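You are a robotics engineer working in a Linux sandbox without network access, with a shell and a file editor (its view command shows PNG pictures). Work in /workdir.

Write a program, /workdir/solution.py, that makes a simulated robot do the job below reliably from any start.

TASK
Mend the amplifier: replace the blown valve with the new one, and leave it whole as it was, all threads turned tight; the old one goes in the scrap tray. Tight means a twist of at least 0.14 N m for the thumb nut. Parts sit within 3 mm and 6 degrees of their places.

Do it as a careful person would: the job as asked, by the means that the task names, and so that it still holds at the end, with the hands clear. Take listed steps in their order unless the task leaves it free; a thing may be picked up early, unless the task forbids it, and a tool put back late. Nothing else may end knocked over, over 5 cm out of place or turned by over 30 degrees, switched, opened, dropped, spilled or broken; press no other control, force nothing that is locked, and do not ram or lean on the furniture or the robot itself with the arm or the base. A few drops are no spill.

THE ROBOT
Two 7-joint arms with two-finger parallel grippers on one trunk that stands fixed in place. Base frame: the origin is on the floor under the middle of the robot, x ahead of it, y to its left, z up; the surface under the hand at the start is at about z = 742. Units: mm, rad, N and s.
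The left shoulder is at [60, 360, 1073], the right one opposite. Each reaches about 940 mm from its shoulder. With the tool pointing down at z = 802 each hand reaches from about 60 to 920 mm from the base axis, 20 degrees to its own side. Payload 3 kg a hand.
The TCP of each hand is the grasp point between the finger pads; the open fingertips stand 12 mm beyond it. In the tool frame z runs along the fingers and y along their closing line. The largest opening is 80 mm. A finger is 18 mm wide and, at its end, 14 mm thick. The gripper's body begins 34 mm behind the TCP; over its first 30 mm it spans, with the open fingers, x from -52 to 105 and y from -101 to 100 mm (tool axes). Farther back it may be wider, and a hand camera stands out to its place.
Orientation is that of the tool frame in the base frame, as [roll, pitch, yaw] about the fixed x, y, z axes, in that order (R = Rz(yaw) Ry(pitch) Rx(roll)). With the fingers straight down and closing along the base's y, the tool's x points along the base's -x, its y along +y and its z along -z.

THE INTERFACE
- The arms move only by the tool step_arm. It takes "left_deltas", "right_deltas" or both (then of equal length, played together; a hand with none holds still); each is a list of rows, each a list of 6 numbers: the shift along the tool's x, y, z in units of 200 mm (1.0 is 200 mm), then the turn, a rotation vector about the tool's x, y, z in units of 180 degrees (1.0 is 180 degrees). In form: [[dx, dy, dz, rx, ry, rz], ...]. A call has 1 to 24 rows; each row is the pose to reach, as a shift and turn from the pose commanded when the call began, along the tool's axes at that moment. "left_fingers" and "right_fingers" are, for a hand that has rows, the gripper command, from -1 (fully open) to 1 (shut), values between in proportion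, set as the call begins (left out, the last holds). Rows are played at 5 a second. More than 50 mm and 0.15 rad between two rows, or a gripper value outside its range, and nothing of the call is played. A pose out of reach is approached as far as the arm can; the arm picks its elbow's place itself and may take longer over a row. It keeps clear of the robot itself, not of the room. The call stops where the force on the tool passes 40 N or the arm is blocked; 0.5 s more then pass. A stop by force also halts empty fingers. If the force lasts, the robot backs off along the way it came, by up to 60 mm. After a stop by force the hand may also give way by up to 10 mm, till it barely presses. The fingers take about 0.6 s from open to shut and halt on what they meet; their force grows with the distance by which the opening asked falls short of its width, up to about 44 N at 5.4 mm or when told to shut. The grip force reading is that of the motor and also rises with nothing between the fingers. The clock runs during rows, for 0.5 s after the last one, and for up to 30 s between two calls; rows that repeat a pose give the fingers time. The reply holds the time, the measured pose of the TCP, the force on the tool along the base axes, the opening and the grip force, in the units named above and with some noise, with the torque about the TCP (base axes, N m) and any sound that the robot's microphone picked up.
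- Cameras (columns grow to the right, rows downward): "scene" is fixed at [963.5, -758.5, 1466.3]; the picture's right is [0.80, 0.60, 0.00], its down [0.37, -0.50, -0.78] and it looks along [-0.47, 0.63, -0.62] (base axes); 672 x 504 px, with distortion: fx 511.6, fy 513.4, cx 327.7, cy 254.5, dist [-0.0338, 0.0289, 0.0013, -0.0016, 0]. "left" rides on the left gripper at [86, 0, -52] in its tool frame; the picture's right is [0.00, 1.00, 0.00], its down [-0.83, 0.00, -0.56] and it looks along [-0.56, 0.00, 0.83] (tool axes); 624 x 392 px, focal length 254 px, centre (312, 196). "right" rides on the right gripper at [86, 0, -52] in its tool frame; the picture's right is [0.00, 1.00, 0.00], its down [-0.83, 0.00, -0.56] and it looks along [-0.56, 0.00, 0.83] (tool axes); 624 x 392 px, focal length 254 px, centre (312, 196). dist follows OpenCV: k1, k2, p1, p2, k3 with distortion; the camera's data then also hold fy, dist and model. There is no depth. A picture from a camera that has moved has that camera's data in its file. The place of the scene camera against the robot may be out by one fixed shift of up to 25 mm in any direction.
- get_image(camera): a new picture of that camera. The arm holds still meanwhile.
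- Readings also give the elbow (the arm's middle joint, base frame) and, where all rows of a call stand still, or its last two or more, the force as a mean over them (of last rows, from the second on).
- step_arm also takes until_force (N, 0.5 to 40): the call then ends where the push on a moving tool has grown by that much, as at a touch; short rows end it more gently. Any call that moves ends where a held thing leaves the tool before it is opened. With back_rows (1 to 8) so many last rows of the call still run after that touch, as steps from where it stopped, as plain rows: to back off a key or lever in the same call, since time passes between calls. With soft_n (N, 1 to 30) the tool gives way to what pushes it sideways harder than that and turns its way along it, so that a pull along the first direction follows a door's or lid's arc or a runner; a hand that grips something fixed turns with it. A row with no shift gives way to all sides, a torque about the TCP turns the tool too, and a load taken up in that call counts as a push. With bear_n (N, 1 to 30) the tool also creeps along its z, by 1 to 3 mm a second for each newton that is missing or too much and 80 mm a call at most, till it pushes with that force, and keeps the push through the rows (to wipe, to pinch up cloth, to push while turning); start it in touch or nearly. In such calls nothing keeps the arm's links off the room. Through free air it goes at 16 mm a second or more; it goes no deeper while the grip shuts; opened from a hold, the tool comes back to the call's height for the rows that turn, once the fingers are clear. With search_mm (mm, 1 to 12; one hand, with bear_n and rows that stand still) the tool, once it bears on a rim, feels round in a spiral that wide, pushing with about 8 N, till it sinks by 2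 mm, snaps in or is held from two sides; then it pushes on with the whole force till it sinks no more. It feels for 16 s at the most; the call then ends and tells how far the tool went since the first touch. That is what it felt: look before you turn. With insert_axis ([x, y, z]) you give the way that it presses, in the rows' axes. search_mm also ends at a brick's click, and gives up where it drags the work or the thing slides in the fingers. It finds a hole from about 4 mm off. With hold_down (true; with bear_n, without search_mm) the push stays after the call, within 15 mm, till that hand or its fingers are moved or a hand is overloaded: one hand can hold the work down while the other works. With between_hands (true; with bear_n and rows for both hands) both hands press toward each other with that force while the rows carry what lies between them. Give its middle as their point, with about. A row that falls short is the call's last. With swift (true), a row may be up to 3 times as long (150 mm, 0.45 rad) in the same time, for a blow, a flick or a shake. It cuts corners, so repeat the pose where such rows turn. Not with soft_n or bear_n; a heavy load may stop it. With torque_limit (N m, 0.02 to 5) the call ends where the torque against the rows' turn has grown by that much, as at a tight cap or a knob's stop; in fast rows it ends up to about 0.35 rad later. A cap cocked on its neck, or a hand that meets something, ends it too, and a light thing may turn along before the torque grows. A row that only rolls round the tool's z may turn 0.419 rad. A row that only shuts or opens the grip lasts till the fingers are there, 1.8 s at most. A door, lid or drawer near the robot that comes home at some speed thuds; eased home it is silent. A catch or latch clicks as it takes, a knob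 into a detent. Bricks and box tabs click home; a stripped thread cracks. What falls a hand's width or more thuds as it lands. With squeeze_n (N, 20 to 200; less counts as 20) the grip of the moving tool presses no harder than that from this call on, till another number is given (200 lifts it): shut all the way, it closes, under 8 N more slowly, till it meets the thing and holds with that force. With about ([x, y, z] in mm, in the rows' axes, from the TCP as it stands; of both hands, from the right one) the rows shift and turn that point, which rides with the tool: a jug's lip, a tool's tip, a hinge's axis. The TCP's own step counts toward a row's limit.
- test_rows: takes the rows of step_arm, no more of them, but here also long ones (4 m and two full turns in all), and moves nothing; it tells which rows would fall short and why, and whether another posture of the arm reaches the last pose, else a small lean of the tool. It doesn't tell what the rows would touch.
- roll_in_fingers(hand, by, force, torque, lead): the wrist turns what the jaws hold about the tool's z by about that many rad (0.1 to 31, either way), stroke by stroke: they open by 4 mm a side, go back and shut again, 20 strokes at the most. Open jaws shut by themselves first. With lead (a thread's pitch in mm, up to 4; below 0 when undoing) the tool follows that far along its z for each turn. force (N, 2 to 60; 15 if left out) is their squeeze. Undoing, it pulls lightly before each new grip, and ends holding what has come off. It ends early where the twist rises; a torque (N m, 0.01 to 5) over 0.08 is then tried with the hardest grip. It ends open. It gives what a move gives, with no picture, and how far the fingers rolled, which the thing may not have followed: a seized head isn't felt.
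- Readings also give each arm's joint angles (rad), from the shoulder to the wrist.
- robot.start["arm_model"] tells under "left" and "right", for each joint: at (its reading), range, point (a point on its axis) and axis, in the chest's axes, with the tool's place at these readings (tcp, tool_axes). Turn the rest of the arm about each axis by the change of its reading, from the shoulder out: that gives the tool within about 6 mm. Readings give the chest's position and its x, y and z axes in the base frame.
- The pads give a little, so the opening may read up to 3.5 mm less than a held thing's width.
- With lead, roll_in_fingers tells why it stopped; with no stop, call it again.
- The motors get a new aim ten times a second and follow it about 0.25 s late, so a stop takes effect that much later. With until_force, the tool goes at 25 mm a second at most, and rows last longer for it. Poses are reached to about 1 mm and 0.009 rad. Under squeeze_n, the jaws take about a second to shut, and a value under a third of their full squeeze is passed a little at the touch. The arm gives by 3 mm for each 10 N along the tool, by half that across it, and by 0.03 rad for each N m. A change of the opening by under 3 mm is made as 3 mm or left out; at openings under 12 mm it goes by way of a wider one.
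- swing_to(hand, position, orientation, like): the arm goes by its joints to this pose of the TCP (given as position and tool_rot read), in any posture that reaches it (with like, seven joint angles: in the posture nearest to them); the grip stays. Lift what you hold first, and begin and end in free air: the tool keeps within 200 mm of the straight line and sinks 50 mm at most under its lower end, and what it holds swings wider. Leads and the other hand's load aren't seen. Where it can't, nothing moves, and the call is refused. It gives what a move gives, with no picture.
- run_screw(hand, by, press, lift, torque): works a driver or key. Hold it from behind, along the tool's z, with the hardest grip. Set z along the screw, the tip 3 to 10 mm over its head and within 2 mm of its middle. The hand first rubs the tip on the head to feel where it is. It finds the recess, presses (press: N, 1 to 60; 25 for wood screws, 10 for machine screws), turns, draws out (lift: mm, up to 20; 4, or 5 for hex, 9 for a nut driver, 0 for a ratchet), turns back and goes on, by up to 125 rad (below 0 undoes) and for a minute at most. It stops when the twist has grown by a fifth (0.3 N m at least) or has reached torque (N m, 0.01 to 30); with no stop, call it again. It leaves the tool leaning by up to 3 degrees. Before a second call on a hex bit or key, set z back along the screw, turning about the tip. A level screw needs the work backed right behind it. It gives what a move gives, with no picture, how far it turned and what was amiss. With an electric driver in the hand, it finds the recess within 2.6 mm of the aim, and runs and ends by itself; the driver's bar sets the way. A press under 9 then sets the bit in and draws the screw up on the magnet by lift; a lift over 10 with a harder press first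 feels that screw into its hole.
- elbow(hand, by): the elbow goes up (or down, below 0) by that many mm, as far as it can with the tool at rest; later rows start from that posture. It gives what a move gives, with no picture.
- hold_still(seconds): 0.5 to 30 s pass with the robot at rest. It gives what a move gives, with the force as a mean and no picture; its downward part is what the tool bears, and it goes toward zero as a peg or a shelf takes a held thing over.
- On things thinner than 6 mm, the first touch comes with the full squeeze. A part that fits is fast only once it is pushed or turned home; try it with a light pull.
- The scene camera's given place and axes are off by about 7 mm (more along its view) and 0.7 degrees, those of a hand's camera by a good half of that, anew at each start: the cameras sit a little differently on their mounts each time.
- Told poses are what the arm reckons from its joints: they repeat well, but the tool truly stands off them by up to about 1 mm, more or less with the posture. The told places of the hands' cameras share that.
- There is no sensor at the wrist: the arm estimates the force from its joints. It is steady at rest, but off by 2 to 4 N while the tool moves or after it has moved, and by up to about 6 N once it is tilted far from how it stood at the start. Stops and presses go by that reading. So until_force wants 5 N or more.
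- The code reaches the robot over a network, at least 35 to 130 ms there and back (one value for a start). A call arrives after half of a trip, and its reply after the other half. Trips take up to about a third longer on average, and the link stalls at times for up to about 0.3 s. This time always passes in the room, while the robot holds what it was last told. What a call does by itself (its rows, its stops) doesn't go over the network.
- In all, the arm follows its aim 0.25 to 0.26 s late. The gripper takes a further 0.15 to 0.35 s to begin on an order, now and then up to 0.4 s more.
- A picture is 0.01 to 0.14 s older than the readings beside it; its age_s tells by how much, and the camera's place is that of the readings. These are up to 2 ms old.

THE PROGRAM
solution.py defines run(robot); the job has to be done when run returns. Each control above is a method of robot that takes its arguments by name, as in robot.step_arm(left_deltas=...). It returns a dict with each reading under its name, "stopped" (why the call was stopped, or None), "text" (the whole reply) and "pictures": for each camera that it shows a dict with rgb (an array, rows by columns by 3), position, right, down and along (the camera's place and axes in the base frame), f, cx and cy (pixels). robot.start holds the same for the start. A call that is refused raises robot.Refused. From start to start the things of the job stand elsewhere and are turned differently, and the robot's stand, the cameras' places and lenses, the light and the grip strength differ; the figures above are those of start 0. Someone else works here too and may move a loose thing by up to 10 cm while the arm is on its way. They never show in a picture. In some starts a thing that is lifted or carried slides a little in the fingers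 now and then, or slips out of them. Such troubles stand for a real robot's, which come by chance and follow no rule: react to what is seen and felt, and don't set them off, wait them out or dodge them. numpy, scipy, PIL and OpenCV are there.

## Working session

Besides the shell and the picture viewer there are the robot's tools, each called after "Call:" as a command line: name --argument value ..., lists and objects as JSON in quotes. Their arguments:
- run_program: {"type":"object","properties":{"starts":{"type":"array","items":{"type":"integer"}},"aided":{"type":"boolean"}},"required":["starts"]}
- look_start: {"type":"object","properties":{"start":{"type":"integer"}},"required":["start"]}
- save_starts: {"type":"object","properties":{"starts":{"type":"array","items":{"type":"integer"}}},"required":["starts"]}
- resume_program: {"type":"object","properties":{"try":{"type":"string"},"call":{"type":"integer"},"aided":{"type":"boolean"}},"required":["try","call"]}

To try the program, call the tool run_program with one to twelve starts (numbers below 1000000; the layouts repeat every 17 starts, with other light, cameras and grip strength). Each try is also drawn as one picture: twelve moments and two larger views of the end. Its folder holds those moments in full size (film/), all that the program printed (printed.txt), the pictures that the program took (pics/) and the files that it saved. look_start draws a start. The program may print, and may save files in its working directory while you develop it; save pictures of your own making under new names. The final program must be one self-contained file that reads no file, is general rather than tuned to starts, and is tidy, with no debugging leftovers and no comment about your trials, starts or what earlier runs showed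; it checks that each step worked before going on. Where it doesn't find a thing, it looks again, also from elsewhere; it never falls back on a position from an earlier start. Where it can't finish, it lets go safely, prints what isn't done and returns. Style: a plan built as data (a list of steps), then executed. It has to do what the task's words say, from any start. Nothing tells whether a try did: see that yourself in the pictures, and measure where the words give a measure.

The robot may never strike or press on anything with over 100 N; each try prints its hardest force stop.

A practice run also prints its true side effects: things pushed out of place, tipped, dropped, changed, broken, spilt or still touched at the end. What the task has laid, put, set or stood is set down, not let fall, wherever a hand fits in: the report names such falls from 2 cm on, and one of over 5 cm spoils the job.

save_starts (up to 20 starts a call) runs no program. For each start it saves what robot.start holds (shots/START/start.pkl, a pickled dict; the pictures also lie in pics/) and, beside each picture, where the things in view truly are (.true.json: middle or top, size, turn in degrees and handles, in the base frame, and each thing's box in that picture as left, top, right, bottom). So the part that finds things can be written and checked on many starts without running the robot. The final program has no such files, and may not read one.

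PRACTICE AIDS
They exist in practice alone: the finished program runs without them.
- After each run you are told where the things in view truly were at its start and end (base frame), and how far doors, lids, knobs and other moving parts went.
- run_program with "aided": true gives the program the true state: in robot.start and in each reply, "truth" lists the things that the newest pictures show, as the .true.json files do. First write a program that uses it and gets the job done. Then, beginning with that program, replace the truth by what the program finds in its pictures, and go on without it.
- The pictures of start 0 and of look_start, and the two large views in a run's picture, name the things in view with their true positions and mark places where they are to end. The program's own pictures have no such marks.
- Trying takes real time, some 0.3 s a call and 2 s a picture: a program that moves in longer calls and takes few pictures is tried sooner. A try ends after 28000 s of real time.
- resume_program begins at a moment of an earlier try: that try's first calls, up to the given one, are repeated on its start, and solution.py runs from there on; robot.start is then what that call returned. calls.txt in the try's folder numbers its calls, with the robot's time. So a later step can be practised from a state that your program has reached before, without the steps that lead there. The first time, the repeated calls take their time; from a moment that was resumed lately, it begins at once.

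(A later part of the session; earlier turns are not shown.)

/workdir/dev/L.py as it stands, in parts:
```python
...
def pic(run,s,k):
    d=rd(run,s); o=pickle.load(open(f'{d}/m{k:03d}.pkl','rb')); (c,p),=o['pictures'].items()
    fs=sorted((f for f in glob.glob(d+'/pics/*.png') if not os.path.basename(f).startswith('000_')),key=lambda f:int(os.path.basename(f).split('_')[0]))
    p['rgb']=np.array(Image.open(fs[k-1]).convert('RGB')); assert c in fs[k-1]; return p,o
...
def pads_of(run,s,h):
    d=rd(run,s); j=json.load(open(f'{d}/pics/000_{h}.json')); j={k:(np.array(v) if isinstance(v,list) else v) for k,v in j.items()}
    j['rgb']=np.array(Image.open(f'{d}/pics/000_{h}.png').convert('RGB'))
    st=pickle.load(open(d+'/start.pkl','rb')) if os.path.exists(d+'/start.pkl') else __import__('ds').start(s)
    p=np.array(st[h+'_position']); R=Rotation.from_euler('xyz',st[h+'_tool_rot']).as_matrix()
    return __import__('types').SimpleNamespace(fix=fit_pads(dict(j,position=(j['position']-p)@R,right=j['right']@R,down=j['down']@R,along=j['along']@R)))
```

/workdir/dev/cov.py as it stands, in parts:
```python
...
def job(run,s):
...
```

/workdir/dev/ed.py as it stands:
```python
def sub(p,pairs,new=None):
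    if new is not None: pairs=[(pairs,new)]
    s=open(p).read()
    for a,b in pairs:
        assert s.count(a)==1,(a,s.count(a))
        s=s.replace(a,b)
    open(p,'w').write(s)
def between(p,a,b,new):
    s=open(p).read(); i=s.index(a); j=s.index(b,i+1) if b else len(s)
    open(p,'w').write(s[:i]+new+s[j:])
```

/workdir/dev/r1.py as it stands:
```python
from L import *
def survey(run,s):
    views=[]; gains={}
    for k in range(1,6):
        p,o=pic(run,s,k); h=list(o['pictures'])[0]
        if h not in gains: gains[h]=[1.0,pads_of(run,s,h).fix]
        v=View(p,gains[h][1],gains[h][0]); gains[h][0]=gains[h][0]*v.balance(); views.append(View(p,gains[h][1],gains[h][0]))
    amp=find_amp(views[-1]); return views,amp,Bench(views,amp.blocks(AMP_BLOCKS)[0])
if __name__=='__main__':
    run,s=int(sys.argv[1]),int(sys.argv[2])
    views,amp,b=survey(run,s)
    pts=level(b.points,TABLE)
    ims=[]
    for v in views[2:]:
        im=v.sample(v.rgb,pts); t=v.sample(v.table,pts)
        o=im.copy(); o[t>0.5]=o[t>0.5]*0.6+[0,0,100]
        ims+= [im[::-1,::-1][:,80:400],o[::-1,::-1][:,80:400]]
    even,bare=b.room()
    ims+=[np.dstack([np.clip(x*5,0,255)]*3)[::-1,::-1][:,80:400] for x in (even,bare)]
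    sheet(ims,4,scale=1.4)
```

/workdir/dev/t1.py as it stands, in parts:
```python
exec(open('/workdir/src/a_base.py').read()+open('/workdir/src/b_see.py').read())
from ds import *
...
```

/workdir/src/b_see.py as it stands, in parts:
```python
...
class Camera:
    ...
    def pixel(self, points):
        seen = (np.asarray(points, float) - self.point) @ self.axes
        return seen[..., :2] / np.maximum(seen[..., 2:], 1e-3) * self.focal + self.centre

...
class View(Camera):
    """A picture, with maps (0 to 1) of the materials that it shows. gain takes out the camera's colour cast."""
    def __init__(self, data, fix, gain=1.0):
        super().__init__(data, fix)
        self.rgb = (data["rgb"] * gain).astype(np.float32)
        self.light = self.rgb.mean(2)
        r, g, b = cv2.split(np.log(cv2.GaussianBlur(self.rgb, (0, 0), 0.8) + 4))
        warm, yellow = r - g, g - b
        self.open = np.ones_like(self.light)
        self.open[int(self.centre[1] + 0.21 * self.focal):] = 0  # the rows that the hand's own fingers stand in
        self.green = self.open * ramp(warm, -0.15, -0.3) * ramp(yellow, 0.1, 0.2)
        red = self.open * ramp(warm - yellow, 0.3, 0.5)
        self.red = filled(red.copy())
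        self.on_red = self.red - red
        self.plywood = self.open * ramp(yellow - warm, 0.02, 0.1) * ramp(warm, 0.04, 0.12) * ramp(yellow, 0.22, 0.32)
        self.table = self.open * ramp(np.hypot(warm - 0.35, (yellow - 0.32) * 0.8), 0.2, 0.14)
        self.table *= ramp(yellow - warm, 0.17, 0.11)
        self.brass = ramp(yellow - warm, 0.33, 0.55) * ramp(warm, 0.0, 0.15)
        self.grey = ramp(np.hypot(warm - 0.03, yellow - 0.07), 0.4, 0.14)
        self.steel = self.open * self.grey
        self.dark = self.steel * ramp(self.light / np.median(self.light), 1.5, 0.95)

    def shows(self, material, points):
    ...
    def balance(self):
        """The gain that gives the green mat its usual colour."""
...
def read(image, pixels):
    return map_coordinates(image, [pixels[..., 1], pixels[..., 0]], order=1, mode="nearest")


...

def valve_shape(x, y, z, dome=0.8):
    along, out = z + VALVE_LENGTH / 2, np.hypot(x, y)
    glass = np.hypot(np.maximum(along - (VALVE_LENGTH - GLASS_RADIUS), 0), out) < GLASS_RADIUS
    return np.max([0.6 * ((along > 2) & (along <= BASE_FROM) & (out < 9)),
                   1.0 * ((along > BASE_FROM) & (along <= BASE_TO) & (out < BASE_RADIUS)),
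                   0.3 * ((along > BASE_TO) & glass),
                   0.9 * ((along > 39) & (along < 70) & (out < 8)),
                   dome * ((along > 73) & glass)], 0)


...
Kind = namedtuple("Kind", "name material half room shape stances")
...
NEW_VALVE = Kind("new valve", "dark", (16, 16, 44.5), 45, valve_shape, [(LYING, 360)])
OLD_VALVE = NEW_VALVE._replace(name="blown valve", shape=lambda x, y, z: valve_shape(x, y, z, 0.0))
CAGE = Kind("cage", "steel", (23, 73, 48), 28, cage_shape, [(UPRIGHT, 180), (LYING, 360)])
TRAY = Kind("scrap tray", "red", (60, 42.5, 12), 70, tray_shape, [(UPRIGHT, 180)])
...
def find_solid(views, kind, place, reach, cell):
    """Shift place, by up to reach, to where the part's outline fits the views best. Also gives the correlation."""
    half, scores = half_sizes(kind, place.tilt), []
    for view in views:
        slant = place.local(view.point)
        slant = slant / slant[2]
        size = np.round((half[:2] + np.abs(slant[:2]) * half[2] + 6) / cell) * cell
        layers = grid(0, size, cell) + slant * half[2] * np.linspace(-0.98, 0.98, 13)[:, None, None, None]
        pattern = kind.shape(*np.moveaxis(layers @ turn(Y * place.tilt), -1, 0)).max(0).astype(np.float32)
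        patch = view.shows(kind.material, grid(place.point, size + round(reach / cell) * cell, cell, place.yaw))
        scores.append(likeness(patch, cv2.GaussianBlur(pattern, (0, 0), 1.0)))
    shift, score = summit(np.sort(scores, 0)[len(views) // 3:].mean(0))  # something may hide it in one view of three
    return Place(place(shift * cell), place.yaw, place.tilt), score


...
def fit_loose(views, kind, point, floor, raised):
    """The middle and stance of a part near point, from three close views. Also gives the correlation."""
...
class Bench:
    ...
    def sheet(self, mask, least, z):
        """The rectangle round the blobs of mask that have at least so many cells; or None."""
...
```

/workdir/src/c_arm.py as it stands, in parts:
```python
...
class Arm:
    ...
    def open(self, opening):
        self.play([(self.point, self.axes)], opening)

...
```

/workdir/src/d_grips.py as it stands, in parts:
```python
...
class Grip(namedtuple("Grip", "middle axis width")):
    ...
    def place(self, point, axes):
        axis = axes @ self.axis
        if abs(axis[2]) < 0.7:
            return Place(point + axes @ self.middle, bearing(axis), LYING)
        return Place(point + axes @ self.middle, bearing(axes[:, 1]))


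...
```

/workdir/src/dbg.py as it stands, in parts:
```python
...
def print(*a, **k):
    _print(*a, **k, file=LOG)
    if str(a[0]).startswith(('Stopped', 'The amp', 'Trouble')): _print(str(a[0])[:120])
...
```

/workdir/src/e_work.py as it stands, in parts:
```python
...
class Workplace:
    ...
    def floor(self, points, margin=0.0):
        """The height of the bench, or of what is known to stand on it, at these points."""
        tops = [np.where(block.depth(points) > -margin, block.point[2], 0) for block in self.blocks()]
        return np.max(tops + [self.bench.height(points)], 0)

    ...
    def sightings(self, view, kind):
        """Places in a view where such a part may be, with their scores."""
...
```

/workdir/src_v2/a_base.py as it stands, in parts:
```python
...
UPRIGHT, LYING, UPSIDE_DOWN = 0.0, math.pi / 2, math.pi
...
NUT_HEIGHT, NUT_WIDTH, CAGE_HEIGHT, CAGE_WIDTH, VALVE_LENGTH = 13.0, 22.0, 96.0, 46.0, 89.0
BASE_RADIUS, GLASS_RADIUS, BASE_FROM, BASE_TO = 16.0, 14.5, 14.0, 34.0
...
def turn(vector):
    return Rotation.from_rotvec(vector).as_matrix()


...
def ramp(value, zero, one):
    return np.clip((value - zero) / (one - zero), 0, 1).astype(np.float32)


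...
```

View /workdir/v/a.png

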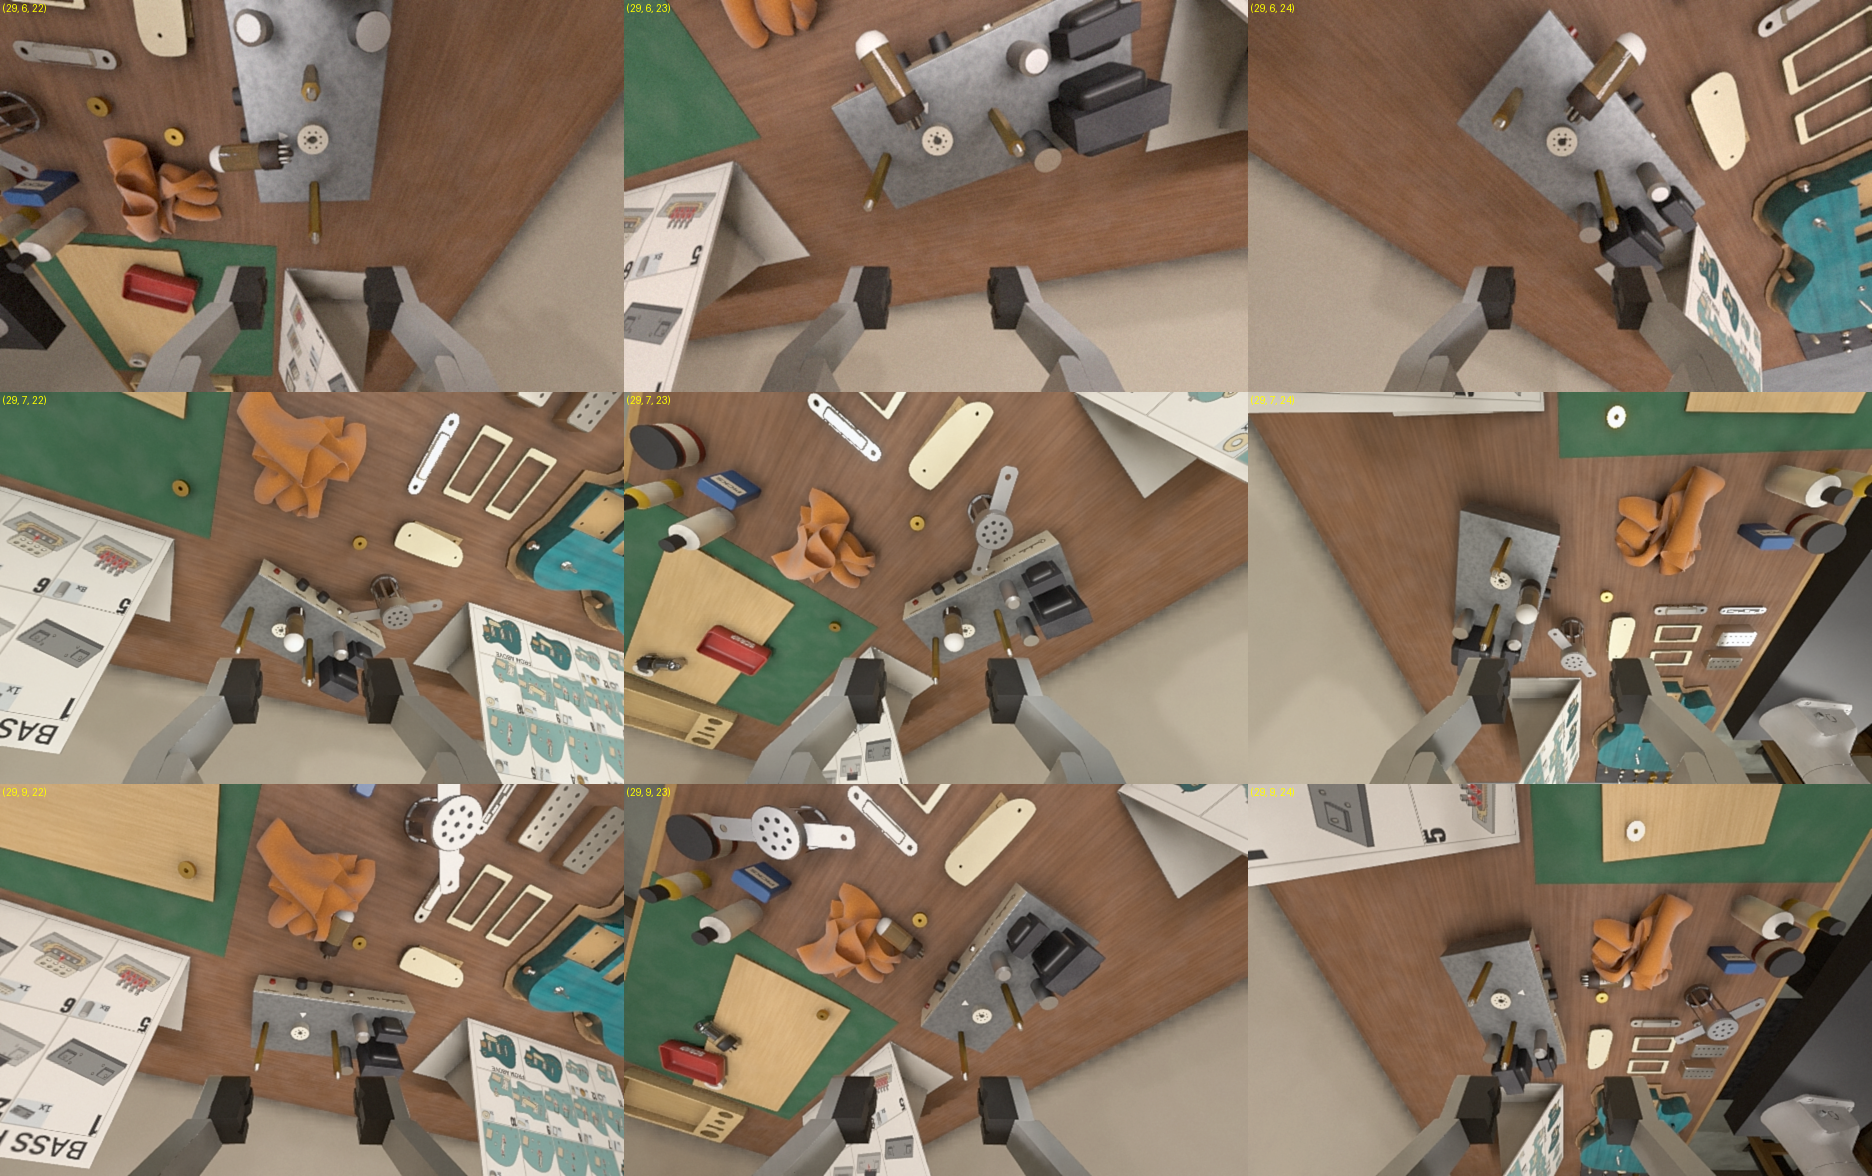

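```bash
cd /workdir/dev && cat > o1.py <<'EOF'
from r1 import *
def views_of(run,s,ks):
    gains={}
    out={}
    for k in list(range(1,6))+list(ks):
        p,o=pic(run,s,k); h=list(o['pictures'])[0]
        if h not in gains: gains[h]=[1.0,pads_of(run,s,h).fix]
        if k<=5:
            v=View(p,gains[h][1],gains[h][0]); gains[h][0]=gains[h][0]*v.balance()
        else: out[k]=(View(p,gains[h][1],gains[h][0]),o)
    return out
if __name__=='__main__':
  for s in (6,7,9):
    for k,(v,o) in views_of(29,s,[22,23,24]).items():
        t=T(o,'blown valve'); 
        if not t: continue
        t=t[0]; print(s,k,t['centre'],t['yaw'],t['tilt'],t.get('size'),'median',np.median(v.light))
EOF
python o1.py; python - <<'EOF'
import sys; sys.path.insert(0,'/workdir/dev')
import os; os.chdir('/workdir/dev')
from o1 import *
ims=[]
for s,k,c in ((6,22,(255,155)),(6,23,(270,80)),(6,24,(360,80)),(7,22,(295,235)),(7,24,(280,210)),(9,22,(340,150)),(9,23,(275,155)),(9,24,(355,195))):
    v,o=views_of(29,s,[k])[k]
    r,g,b=cv2.split(np.log(cv2.GaussianBlur(v.rgb,(0,0),0.8)+4)); warm,yel=r-g,g-b
    cr=lambda im: im[max(c[1]-60,0):c[1]+60,c[0]-60:c[0]+60]
    g3=lambda a: np.dstack([np.clip(a*255,0,255)]*3)
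    ims+=[cr(np.clip(v.rgb,0,255)),cr(g3(warm+0.2)),cr(g3(yel+0.2)),cr(g3((yel-warm)*1.5+0.3)),cr(g3(v.light/np.median(v.light)/2.5))]
sheet(ims,10,scale=1.55)
EOF
```

```text
6 22 [711.0, 137.0, 811.0] -63.0 94 [32.0, 32.0, 89.0] median 70.10088
6 23 [711.0, 137.0, 811.0] -63.0 94 [32.0, 32.0, 89.0] median 83.81588
6 24 [711.0, 137.0, 811.0] -63.0 94 [32.0, 32.0, 89.0] median 81.849495
7 22 [733.0, -146.0, 840.0] -107.0 0 [32.0, 32.0, 89.0] median 95.29809
7 23 [733.0, -146.0, 840.0] -107.0 0 [32.0, 32.0, 89.0] median 90.27993
7 24 [733.0, -146.0, 840.0] -107.0 0 [32.0, 32.0, 89.0] median 89.91305
9 22 [621.0, -105.0, 756.0] -91.0 92 [32.0, 32.0, 89.0] median 92.655
9 23 [621.0, -105.0, 756.0] -91.0 92 [32.0, 32.0, 89.0] median 83.42156
9 24 [621.0, -105.0, 756.0] -91.0 92 [32.0, 32.0, 89.0] median 80.48734
```

View /workdir/v/a.png

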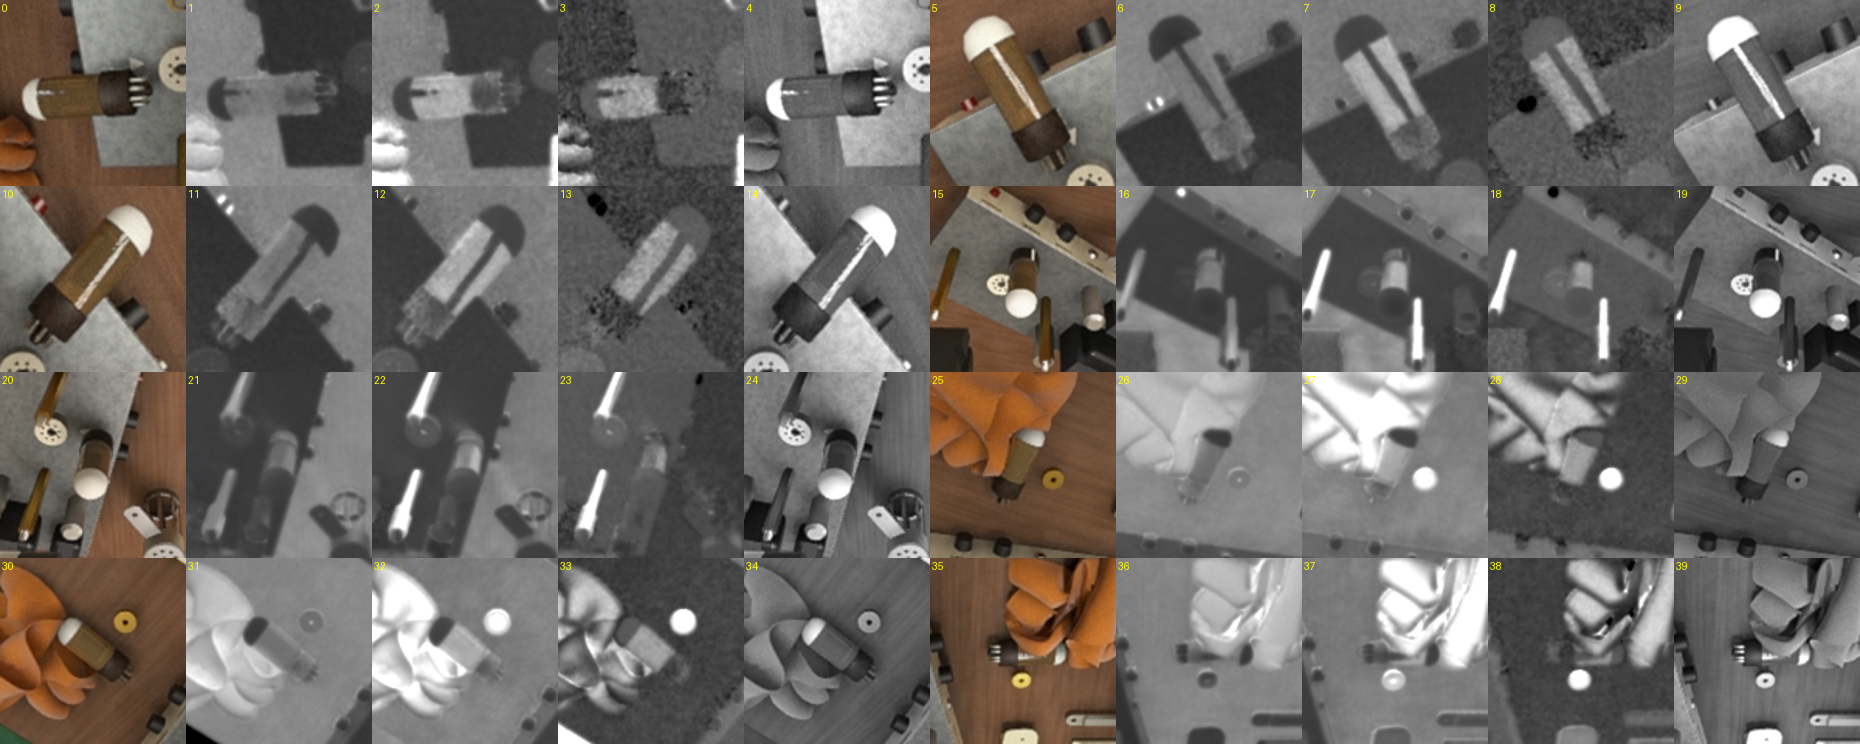

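```bash
cd /workdir && grep -nE "STOP|ELBOW|!!|grasp|examine|DROP|SWING|TEST" runs/029_start6/log.txt | sed -n 1,90p | cut -c1-230
```

```text
25:    [212] grasp left cage at [773.6 160.9 893. ] yaw -83 z-axis [   0.    0. -100.] middle [ 0.  0. 37.] lean 0 w 46.0 cost ()
32:    [238] grasp left blown valve at [773.6 161.1 868.5] yaw 7 z-axis [   0.    0. -100.] middle [ 0.  0. 27.] lean 0 w 29.0 cost ()
35:    [251] DROP ('drop', 'blown valve', 1, 20, 9) l [773.5 160.1 890.3] d[-0.1 -1.  -0. ] F[-0.7, 0.2, 2.3] w28.5/26.9
36:   !! Trouble the blown valve slipped out of the left hand | check_hold:760 < play:1962 < rise:801 < take_valve:1615 < <lambda>:1644 < fetch:1231 < scrap_valve:1644
43:    [276 p21] examine: scrap tray guess <[ 525.1 -176.7  762. ] 160.0> -> <[ 524.4 -177.5  762. ] 160.0>
46:    [288 p24] examine: blown valve guess <[773.6 161.1   0. ] -82.7> -> None
51:    [312 p30] examine: blown valve guess <[379.5 264.6 756. ] 348.0 t90> -> None
53:    [328 p33] examine: blown valve guess <[804.4  82.9 811.5] 202.0 t90> -> None
54:      [336] ELBOW left [-171.0, 194.9, 1235.0] [-0.333, -1.087, 1.37, 2.998, 1.292, 1.121, -0.836] [279.5, 195.8, 880.5]
55:      [341] SWING left [-0.169, -0.696, -0.14, 2.63, -0.096, 1.206, -0.243] [379.9, 469.4, 1100.1]
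57:    [345 p36] examine: blown valve guess <[281.3 188.8 756. ] 74.0 t90> -> None
59:    [360 p39] examine: blown valve guess <[743.5  95.1 811.5] 328.0 t90> -> None
62:    [379 p43] examine: blown valve guess <[653.7 290.8 811.5] 260.0 t90> -> None
64:    [395 p46] examine: blown valve guess <[420.  -43.9 756. ] 280.0 t90> -> None
66:    [410 p49] examine: blown valve guess <[716.3 108.  811.5] 156.0 t90> -> None
68:    [425 p52] examine: blown valve guess <[735.4 178.  811.5] 28.0 t90> -> None
71:    [443 p56] examine: blown valve guess <[384.4 -61.9 756. ] 160.0 t90> -> None
73:    [458 p59] examine: blown valve guess <[719.6  89.8 811.5] 256.0 t90> -> None
75:    [473 p62] examine: blown valve guess <[730.6 226.2 811.5] 30.0 t90> -> None
77:    [488 p65] examine: blown valve guess <[791.8 204.9 811.5] 28.0 t90> -> None
80:    [506 p69] examine: blown valve guess <[333.  -43.4 756. ] 174.0 t90> -> None
82:    [521 p72] examine: blown valve guess <[450.6 457.9 756. ] 284.0 t90> -> None
85:    [539 p76] examine: blown valve guess <[470.3 -60.9 758. ] 62.0 t90> -> None
87:    [554 p79] examine: blown valve guess <[700.9 170.7 811.5] 266.0 t90> -> None
89:    [569 p82] examine: blown valve guess <[348.   42.7 756. ] 112.0 t90> -> None
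91:      [574] ELBOW left [24.0, 585.9, 1305.9] [1.066, -0.656, -1.923, 1.834, -0.675, 1.154, -0.794] [370.4, 897.2, 1000.0]
92:      [580] SWING left [-0.168, -0.696, -0.14, 2.63, -0.098, 1.206, -0.244] [380.0, 469.9, 1099.7]
94:    [589 p86] examine: blown valve guess <[378.4 895.1 756. ] 180.0 t90> -> None
96:    [604 p89] examine: blown valve guess <[ 461.  1025.1  756. ] 74.0 t90> -> None
98:    [619 p92] examine: blown valve guess <[454.4 913.7 756. ] 280.0 t90> -> None
99:      [622] ELBOW left [268.1, 608.0, 1116.9] [-0.848, 1.182, -0.101, 0.675, 0.096, 1.285, -1.234] [566.3, 983.9, 882.3]
101:    [634 p95] examine: blown valve guess <[ 609.5 1022.5  756. ] 96.0 t90> -> None
104:    [654 p99] examine: blown valve guess <[720.5  68.8 811.5] 278.0 t90> -> None
106:    [669 p102] examine: blown valve guess <[433.3  56.3 756. ] 22.0 t90> -> None
108:    [684 p105] examine: blown valve guess <[405.8 -20.9 756. ] 124.0 t90> -> None
111:    [702 p109] examine: blown valve guess <[693.  225.9 811.5] 118.0 t90> -> None
113:    [717 p112] examine: blown valve guess <[680.9 354.5 811.5] 338.0 t90> -> None
115:    [732 p115] examine: blown valve guess <[707.1 204.  811.5] 186.0 t90> -> None
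116:      [735] SWING left [-0.171, -0.696, -0.14, 2.63, -0.093, 1.206, -0.246] [379.6, 469.8, 1099.9]
119:    [753 p119] examine: blown valve guess <[371.6  59.1 756. ] 302.0 t90> -> None
121:    [768 p122] examine: blown valve guess <[490.   65.5 756. ] 60.0 t90> -> None
123:    [783 p125] examine: blown valve guess <[402.3  46.  756. ] 54.0 t90> -> None
126:    [802 p129] examine: blown valve guess <[ 693.2 -907.3  756. ] 300.0 t90> -> None
127:      [814] STOP stopped in row 10 (right hand): the force on the tool passed its limit at 40 N (the readings are from after the stop); the commanded pose is now the measured one
128:   !! Trouble the right hand was stopped in row 10 (right hand): the force on the tool passed its limit at 40 N (the readings are from after the stop); the commanded pose is now the measured one | play:754 < play:1963 < move:7
135:    [833 p137] examine: scrap tray guess <[ 524.4 -177.5  762. ] 160.0> -> <[ 524.3 -177.5  762. ] 160.0>
138:    [845 p140] examine: blown valve guess <[773.6 161.1   0. ] -82.7> -> None
143:    [869 p146] examine: blown valve guess <[412.6 101.4 852.2] 36.0 t90> -> None
145:    [884 p149] examine: blown valve guess <[379.5 264.5 756. ] 348.0 t90> -> None
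147:    [900 p152] examine: blown valve guess <[805.2  82.6 811.5] 204.0 t90> -> None
149:    [915 p155] examine: blown valve guess <[744.1  94.9 811.5] 328.0 t90> -> None
152:    [934 p159] examine: blown valve guess <[653.4 292.1 811.5] 260.0 t90> -> None
154:    [950 p162] examine: blown valve guess <[420.2 -43.5 756. ] 280.0 t90> -> None
156:    [965 p165] examine: blown valve guess <[716.4 107.8 811.5] 156.0 t90> -> None
158:    [980 p168] examine: blown valve guess <[727.5 206.8 811.5] 154.0 t90> -> None
161:    [998 p172] examine: blown valve guess <[384.  -62.8 756. ] 164.0 t90> -> None
163:    [1013 p175] examine: blown valve guess <[729.5 225.8 811.5] 30.0 t90> -> None
165:    [1028 p178] examine: blown valve guess <[792.  205.5 811.5] 28.0 t90> -> None
168:    [1046 p182] examine: blown valve guess <[332.8 -43.6 756. ] 174.0 t90> -> None
169:      [1049] ELBOW left [110.9, 420.9, 1390.1] [0.909, -0.14, -1.232, 2.716, -0.284, 0.49, -1.025] [446.1, 467.4, 880.8]
170:      [1054] SWING left [-0.169, -0.695, -0.14, 2.627, -0.096, 1.208, -0.244] [380.5, 469.8, 1100.8]
172:    [1063 p185] examine: blown valve guess <[451. 458. 756.] 280.0 t90> -> None
175:    [1081 p189] examine: blown valve guess <[469.2 -60.5 758. ] 66.0 t90> -> None
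177:    [1096 p192] examine: blown valve guess <[701.2 170.5 811.5] 266.0 t90> -> None
179:      [1111] ELBOW left [271.9, 434.0, 1309.9] [0.017, 0.637, -1.215, 1.854, 0.661, 1.133, 0.796] [382.8, 887.0, 999.3]
181:    [1114 p196] examine: blown valve guess <[375.8 894.7 756. ] 176.0 t90> -> None
183:    [1129 p199] examine: blown valve guess <[ 461.2 1023.7  756. ] 74.0 t90> -> None
185:    [1144 p202] examine: blown valve guess <[451.2 918.8 756. ] 100.0 t90> -> None
186:      [1147] ELBOW left [279.0, 599.1, 1112.0] [-0.723, 1.216, -0.435, 0.67, 0.419, 1.311, -1.312] [566.6, 983.1, 879.4]
188:    [1159 p205] examine: blown valve guess <[ 609.1 1021.8  756. ] 96.0 t90> -> None
189:      [1162] SWING left [-0.168, -0.698, -0.141, 2.628, -0.099, 1.208, -0.243] [379.7, 469.9, 1100.6]
192:    [1180 p209] examine: blown valve guess <[727.9  72.  811.5] 290.0 t90> -> None
194:    [1195 p212] examine: blown valve guess <[432.4  55.  756. ] 20.0 t90> -> None
196:    [1210 p215] examine: blown valve guess <[405.6 -20.9 756. ] 126.0 t90> -> None
199:    [1228 p219] examine: blown valve guess <[693.3 226.7 811.5] 118.0 t90> -> None
201:    [1243 p222] examine: blown valve guess <[681.5 360.3 811.5] 4.0 t90> -> None
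202:      [1246] SWING left [-0.171, -0.698, -0.14, 2.63, -0.094, 1.206, -0.246] [379.6, 470.0, 1100.3]
205:    [1264 p226] examine: blown valve guess <[489.5  65.4 756. ] 60.0 t90> -> None
207:    [1279 p229] examine: blown valve guess <[351.4  65.7 756. ] 214.0 t90> -> None
209:    [1294 p232] examine: blown valve guess <[333.  -23.4 756. ] 178.0 t90> -> None
211:      [1313] STOP stopped in row 9 (right hand): the force on the tool passed its limit at 40 N (the readings are from after the stop); the commanded pose is now the measured one
212:   !! Trouble the right hand was stopped in row 9 (right hand): the force on the tool passed its limit at 40 N (the readings are from after the stop); the commanded pose is now the measured one | play:754 < play:1963 < move:77
218:      [1319] ELBOW right [72.1, -217.9, 1367.1] [-1.047, -0.426, 1.393, 2.32, 0.515, 0.97, 0.838] [515.7, -170.1, 1001.6]
220:    [1333 p242] examine: scrap tray guess <[ 524.3 -177.5  762. ] 160.0> -> <[ 524.3 -177.2  762. ] 160.0>
222:      [1336] SWING right [-0.175, -0.698, -0.138, 2.632, -0.096, 1.201, -0.244] [380.0, -470.4, 1100.0]
224:    [1346 p245] examine: blown valve guess <[773.6 161.1   0. ] -82.7> -> None
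229:    [1370 p251] examine: blown valve guess <[379.  264.3 756. ] 348.0 t90> -> None
231:    [1386 p254] examine: blown valve guess <[804.   82.2 811.5] 202.0 t90> -> None
233:    [1401 p257] examine: blown valve guess <[743.4  95.6 811.5] 334.0 t90> -> None
235:    [1416 p260] examine: blown valve guess <[736.4 128.9 811.5] 260.0 t90> -> None
```

```bash
cd /workdir && cp -r src src_v3 && cd dev && python - <<'EOF'
from ed import *
p='/workdir/src/b_see.py'
sub(p,[('''        self.dark = self.steel * ramp(self.light / np.median(self.light), 1.5, 0.95)
''','''        shade = self.light / np.median(self.light)
        self.dark = self.steel * ramp(shade, 1.5, 0.95)
        olive = ramp(yellow - warm, 0.04, 0.12) * ramp(shade, 1.3, 1.0) * (1 - self.brass)
        brown = np.maximum(olive, ramp(shade, 0.75, 0.55)) * ramp(warm, 0.05, 0.15) * ramp(warm, 0.62, 0.5)
        self.burnt = self.open * brown - self.steel * ramp(shade, 1.1, 1.7)  # white counts below 0
'''),
('''def valve_shape(x, y, z, dome=0.8):
    along, out = z + VALVE_LENGTH / 2, np.hypot(x, y)
    glass = np.hypot(np.maximum(along - (VALVE_LENGTH - GLASS_RADIUS), 0), out) < GLASS_RADIUS
    return np.max([0.6 * ((along > 2) & (along <= BASE_FROM) & (out < 9)),
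                   1.0 * ((along > BASE_FROM) & (along <= BASE_TO) & (out < BASE_RADIUS)),
                   0.3 * ((along > BASE_TO) & glass),
                   0.9 * ((along > 39) & (along < 70) & (out < 8)),
                   dome * ((along > 73) & glass)], 0)
''','''def valve_shape(x, y, z, pins=0.6, base=1.0, glass=0.3, anode=0.9, dome=0.8):
    along, out = z + VALVE_LENGTH / 2, np.hypot(x, y)
    bulb = np.hypot(np.maximum(along - (VALVE_LENGTH - GLASS_RADIUS), 0), out) < GLASS_RADIUS
    return np.select([(along > 2) & (along <= BASE_FROM) & (out < 9),
                      (along > BASE_FROM) & (along <= BASE_TO) & (out < BASE_RADIUS),
                      (along > 39) & (along < 70) & (out < 8),
                      (along > 73) & bulb,
                      (along > BASE_TO) & bulb], [pins, base, anode, dome, glass])


def blown_shape(x, y, z):
    return valve_shape(x, y, z, pins=0.4, base=0.8, glass=0.8, anode=0.8, dome=-1.0)
'''),
('''OLD_VALVE = NEW_VALVE._replace(name="blown valve", shape=lambda x, y, z: valve_shape(x, y, z, 0.0))
''','''OLD_VALVE = Kind("blown valve", "burnt", (16, 16, 44.5), 45, blown_shape, [(LYING, 360), (UPRIGHT, 0)])
'''),
('''        pattern = kind.shape(*np.moveaxis(layers @ turn(Y * place.tilt), -1, 0)).max(0).astype(np.float32)
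''','''        density = kind.shape(*np.moveaxis(layers @ turn(Y * place.tilt), -1, 0)).astype(np.float32)
        pattern = np.where(density.min(0) < 0, density.min(0), density.max(0))
''')])
EOF
cat > o2.py <<'EOF'
from o1 import *
from cov import job
ims=[]
for s,ks in ((6,[22,23,24,25,26,27]),(7,[22,23,24,25,26,27]),(9,[22,23,24])):
    j=job(29,s); j.parts=[]
    vs=views_of(29,s,ks)
    for k,(v,o) in vs.items():
        t=(T(o,'blown valve') or [None])[0]
        if t is None: print(s,k,'none'); continue
        c=np.array(t['centre'])
        r=sorted(j.sightings(v,OLD_VALVE),key=lambda f:-f[1])
        print(s,k,c,t['tilt'],[(np.round(p.point),round(math.degrees(p.yaw)),round(math.degrees(p.tilt)),round(sc,2)) for p,sc in r[:3]])
        if k in(22,23,24,25): ims.append(np.dstack([np.clip(128+127*v.burnt,0,255)]*3))
    pl,sc=fit_loose([vs[k][0] for k in ks[:3]],OLD_VALVE,c+[4,-4,0],j.floor(c),[0,4,8,14,22])
    print('   ->',pl.point,math.degrees(pl.yaw),math.degrees(pl.tilt),sc)
sheet(ims,4,scale=.75)
EOF
python o2.py
```

```text
6 22 [711. 137. 811.] 94 [(array([344., -49., 756.]), 250, 90, 0.67), (array([437., 136., 756.]), 258, 90, 0.63), (array([299., -79., 756.]), 354, 90, 0.53)]
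6 23 [711. 137. 811.] 94 [(array([708., 137., 812.]), 192, 90, 0.64)]
6 24 [711. 137. 811.] 94 [(array([746.,  41., 756.]), 106, 90, 0.63), (array([709., 135., 812.]), 192, 90, 0.61), (array([818.,  60., 756.]), 2, 90, 0.57)]
6 25 [711. 137. 811.] 94 [(array([737., 144., 812.]), 22, 90, 0.81), (array([607., 441., 756.]), 44, 90, 0.6), (array([608.,  87., 756.]), 12, 90, 0.6)]
6 26 [711. 137. 811.] 94 [(array([446., 148., 756.]), 16, 90, 0.67), (array([264., 157., 756.]), 184, 90, 0.56), (array([336., -43., 756.]), 228, 90, 0.52)]
6 27 [711. 137. 811.] 94 [(array([740., 145., 812.]), 26, 90, 0.81), (array([841.,  74., 756.]), 8, 90, 0.68), (array([747.,  62., 756.]), 182, 90, 0.65)]
   -> [708.06 136.19 811.5 ] 192.00000000000003 90.0 0.6580988168716431
7 22 [ 733. -146.  840.] 0 [(array([ 758., -139.,  812.]), 14, 90, 0.77), (array([666., -16., 756.]), 148, 90, 0.62), (array([ 729., -236.,  756.]), 146, 90, 0.57)]
7 23 [ 733. -146.  840.] 0 [(array([ 753., -164.,  812.]), 316, 90, 0.78), (array([ 319., -277.,  756.]), 328, 90, 0.58), (array([ 564., -164.,  756.]), 12, 90, 0.55)]
7 24 [ 733. -146.  840.] 0 [(array([ 738., -128.,  812.]), 78, 90, 0.82), (array([695., -22., 756.]), 80, 90, 0.76), (array([ 709., -225.,  784.]), 0, 0, 0.7)]
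7 25 [ 733. -146.  840.] 0 []
7 26 [ 733. -146.  840.] 0 [(array([ 757., -118.,  812.]), 50, 90, 0.79), (array([ 733., -146.,  812.]), 226, 90, 0.67), (array([ 804., -266.,  756.]), 38, 90, 0.66)]
7 27 [ 733. -146.  840.] 0 [(array([ 712., -227.,  784.]), 0, 0, 0.72), (array([ 805., -259.,  756.]), 42, 90, 0.72), (array([ 805., -259.,  756.]), 40, 90, 0.71)]
   -> [ 731.97 -144.98  844.  ] 0.0 0.0 0.6981956958770752
9 22 [ 621. -105.  756.] 92 [(array([ 617., -107.,  756.]), 178, 90, 0.85), (array([444., -77., 756.]), 108, 90, 0.7), (array([ 524., -129.,  756.]), 100, 90, 0.61)]
9 23 [ 621. -105.  756.] 92 [(array([ 617., -104.,  756.]), 182, 90, 0.84), (array([ 362., -166.,  756.]), 90, 90, 0.61), (array([ 352., -238.,  756.]), 262, 90, 0.58)]
9 24 [ 621. -105.  756.] 92 [(array([ 405., -227.,  756.]), 150, 90, 0.68), (array([ 770., -196.,  756.]), 68, 90, 0.67), (array([455., -76., 756.]), 56, 90, 0.66)]
   -> [ 617.48 -105.3   756.  ] 180.0 90.0 0.8369024991989136
```

View /workdir/v/a.png

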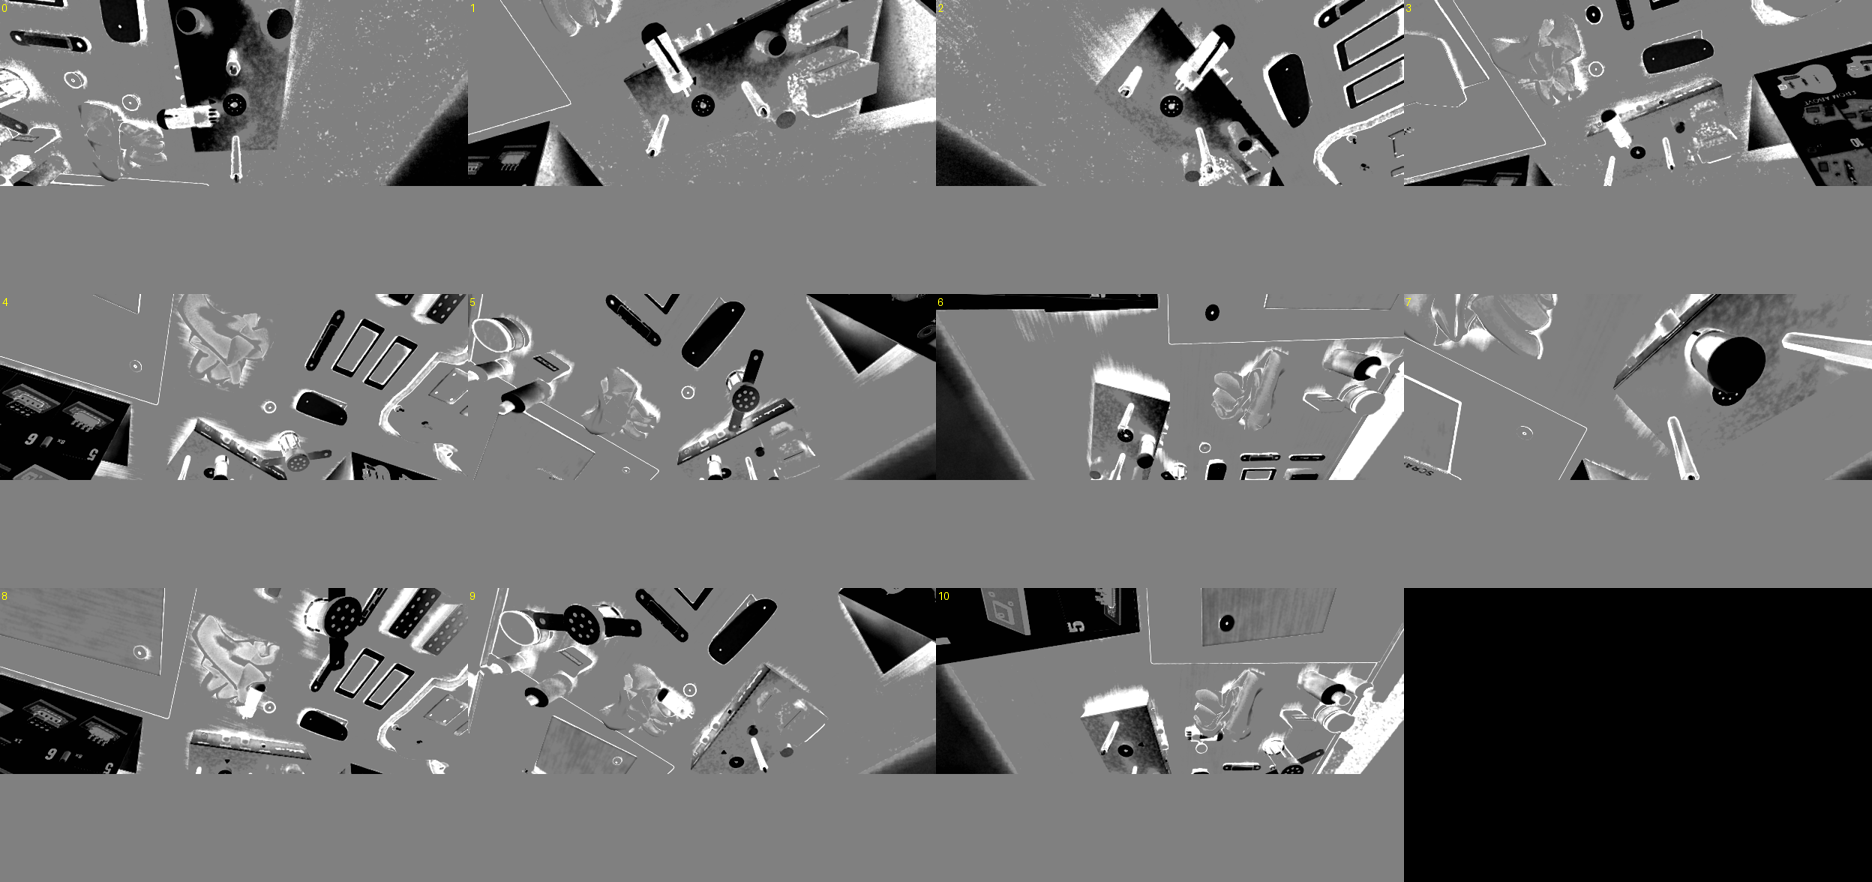

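```bash
cd /workdir/dev && cat > o3.py <<'EOF'
from o1 import *
import sys
# colours of the blown valve in the tray pictures of natural runs, and of dropped ones
rows=[]
for run,ss in ((26,None),(27,None),(29,[6,7,9])):
    ss=ss or [int(d.split('start')[1]) for d in glob.glob(f'/workdir/runs/0{run}_start*')]
    for s in sorted(ss):
        txt=open(rd(run,s)+'/log.txt').read()
        ks=[int(k) for k in re.findall(r'p(\d+)\] find_tray: share \[0\.[1-9]',txt)][:1] if run!=29 else [24]
        if not ks: continue
        for k,(v,o) in views_of(run,s,[ks[0]-2,ks[0]-1,ks[0]]).items():
            t=T(o,'blown valve')
            if not t: continue
            c=np.array(t[0]['centre']); px=v.pixel(c); 
            rows.append((run,s,k,c,v))
import pickle; pickle.dump([(a,b,c,d,v.data,v.point,v.axes,v.rgb) for a,b,c,d,v in rows],open('/tmp/old.pkl','wb'))
ims=[]
for run,s,k,c,v in rows:
    x,y=np.round(v.pixel(c)).astype(int); P=np.pad(v.rgb,((80,80),(80,80),(0,0)))
    ims.append(np.clip(P[y:y+160,x:x+160],0,255))
sheet(ims,12,scale=.95,names=[r[:3] for r in rows])
EOF
python o3.py
```

```text
(no output)
```

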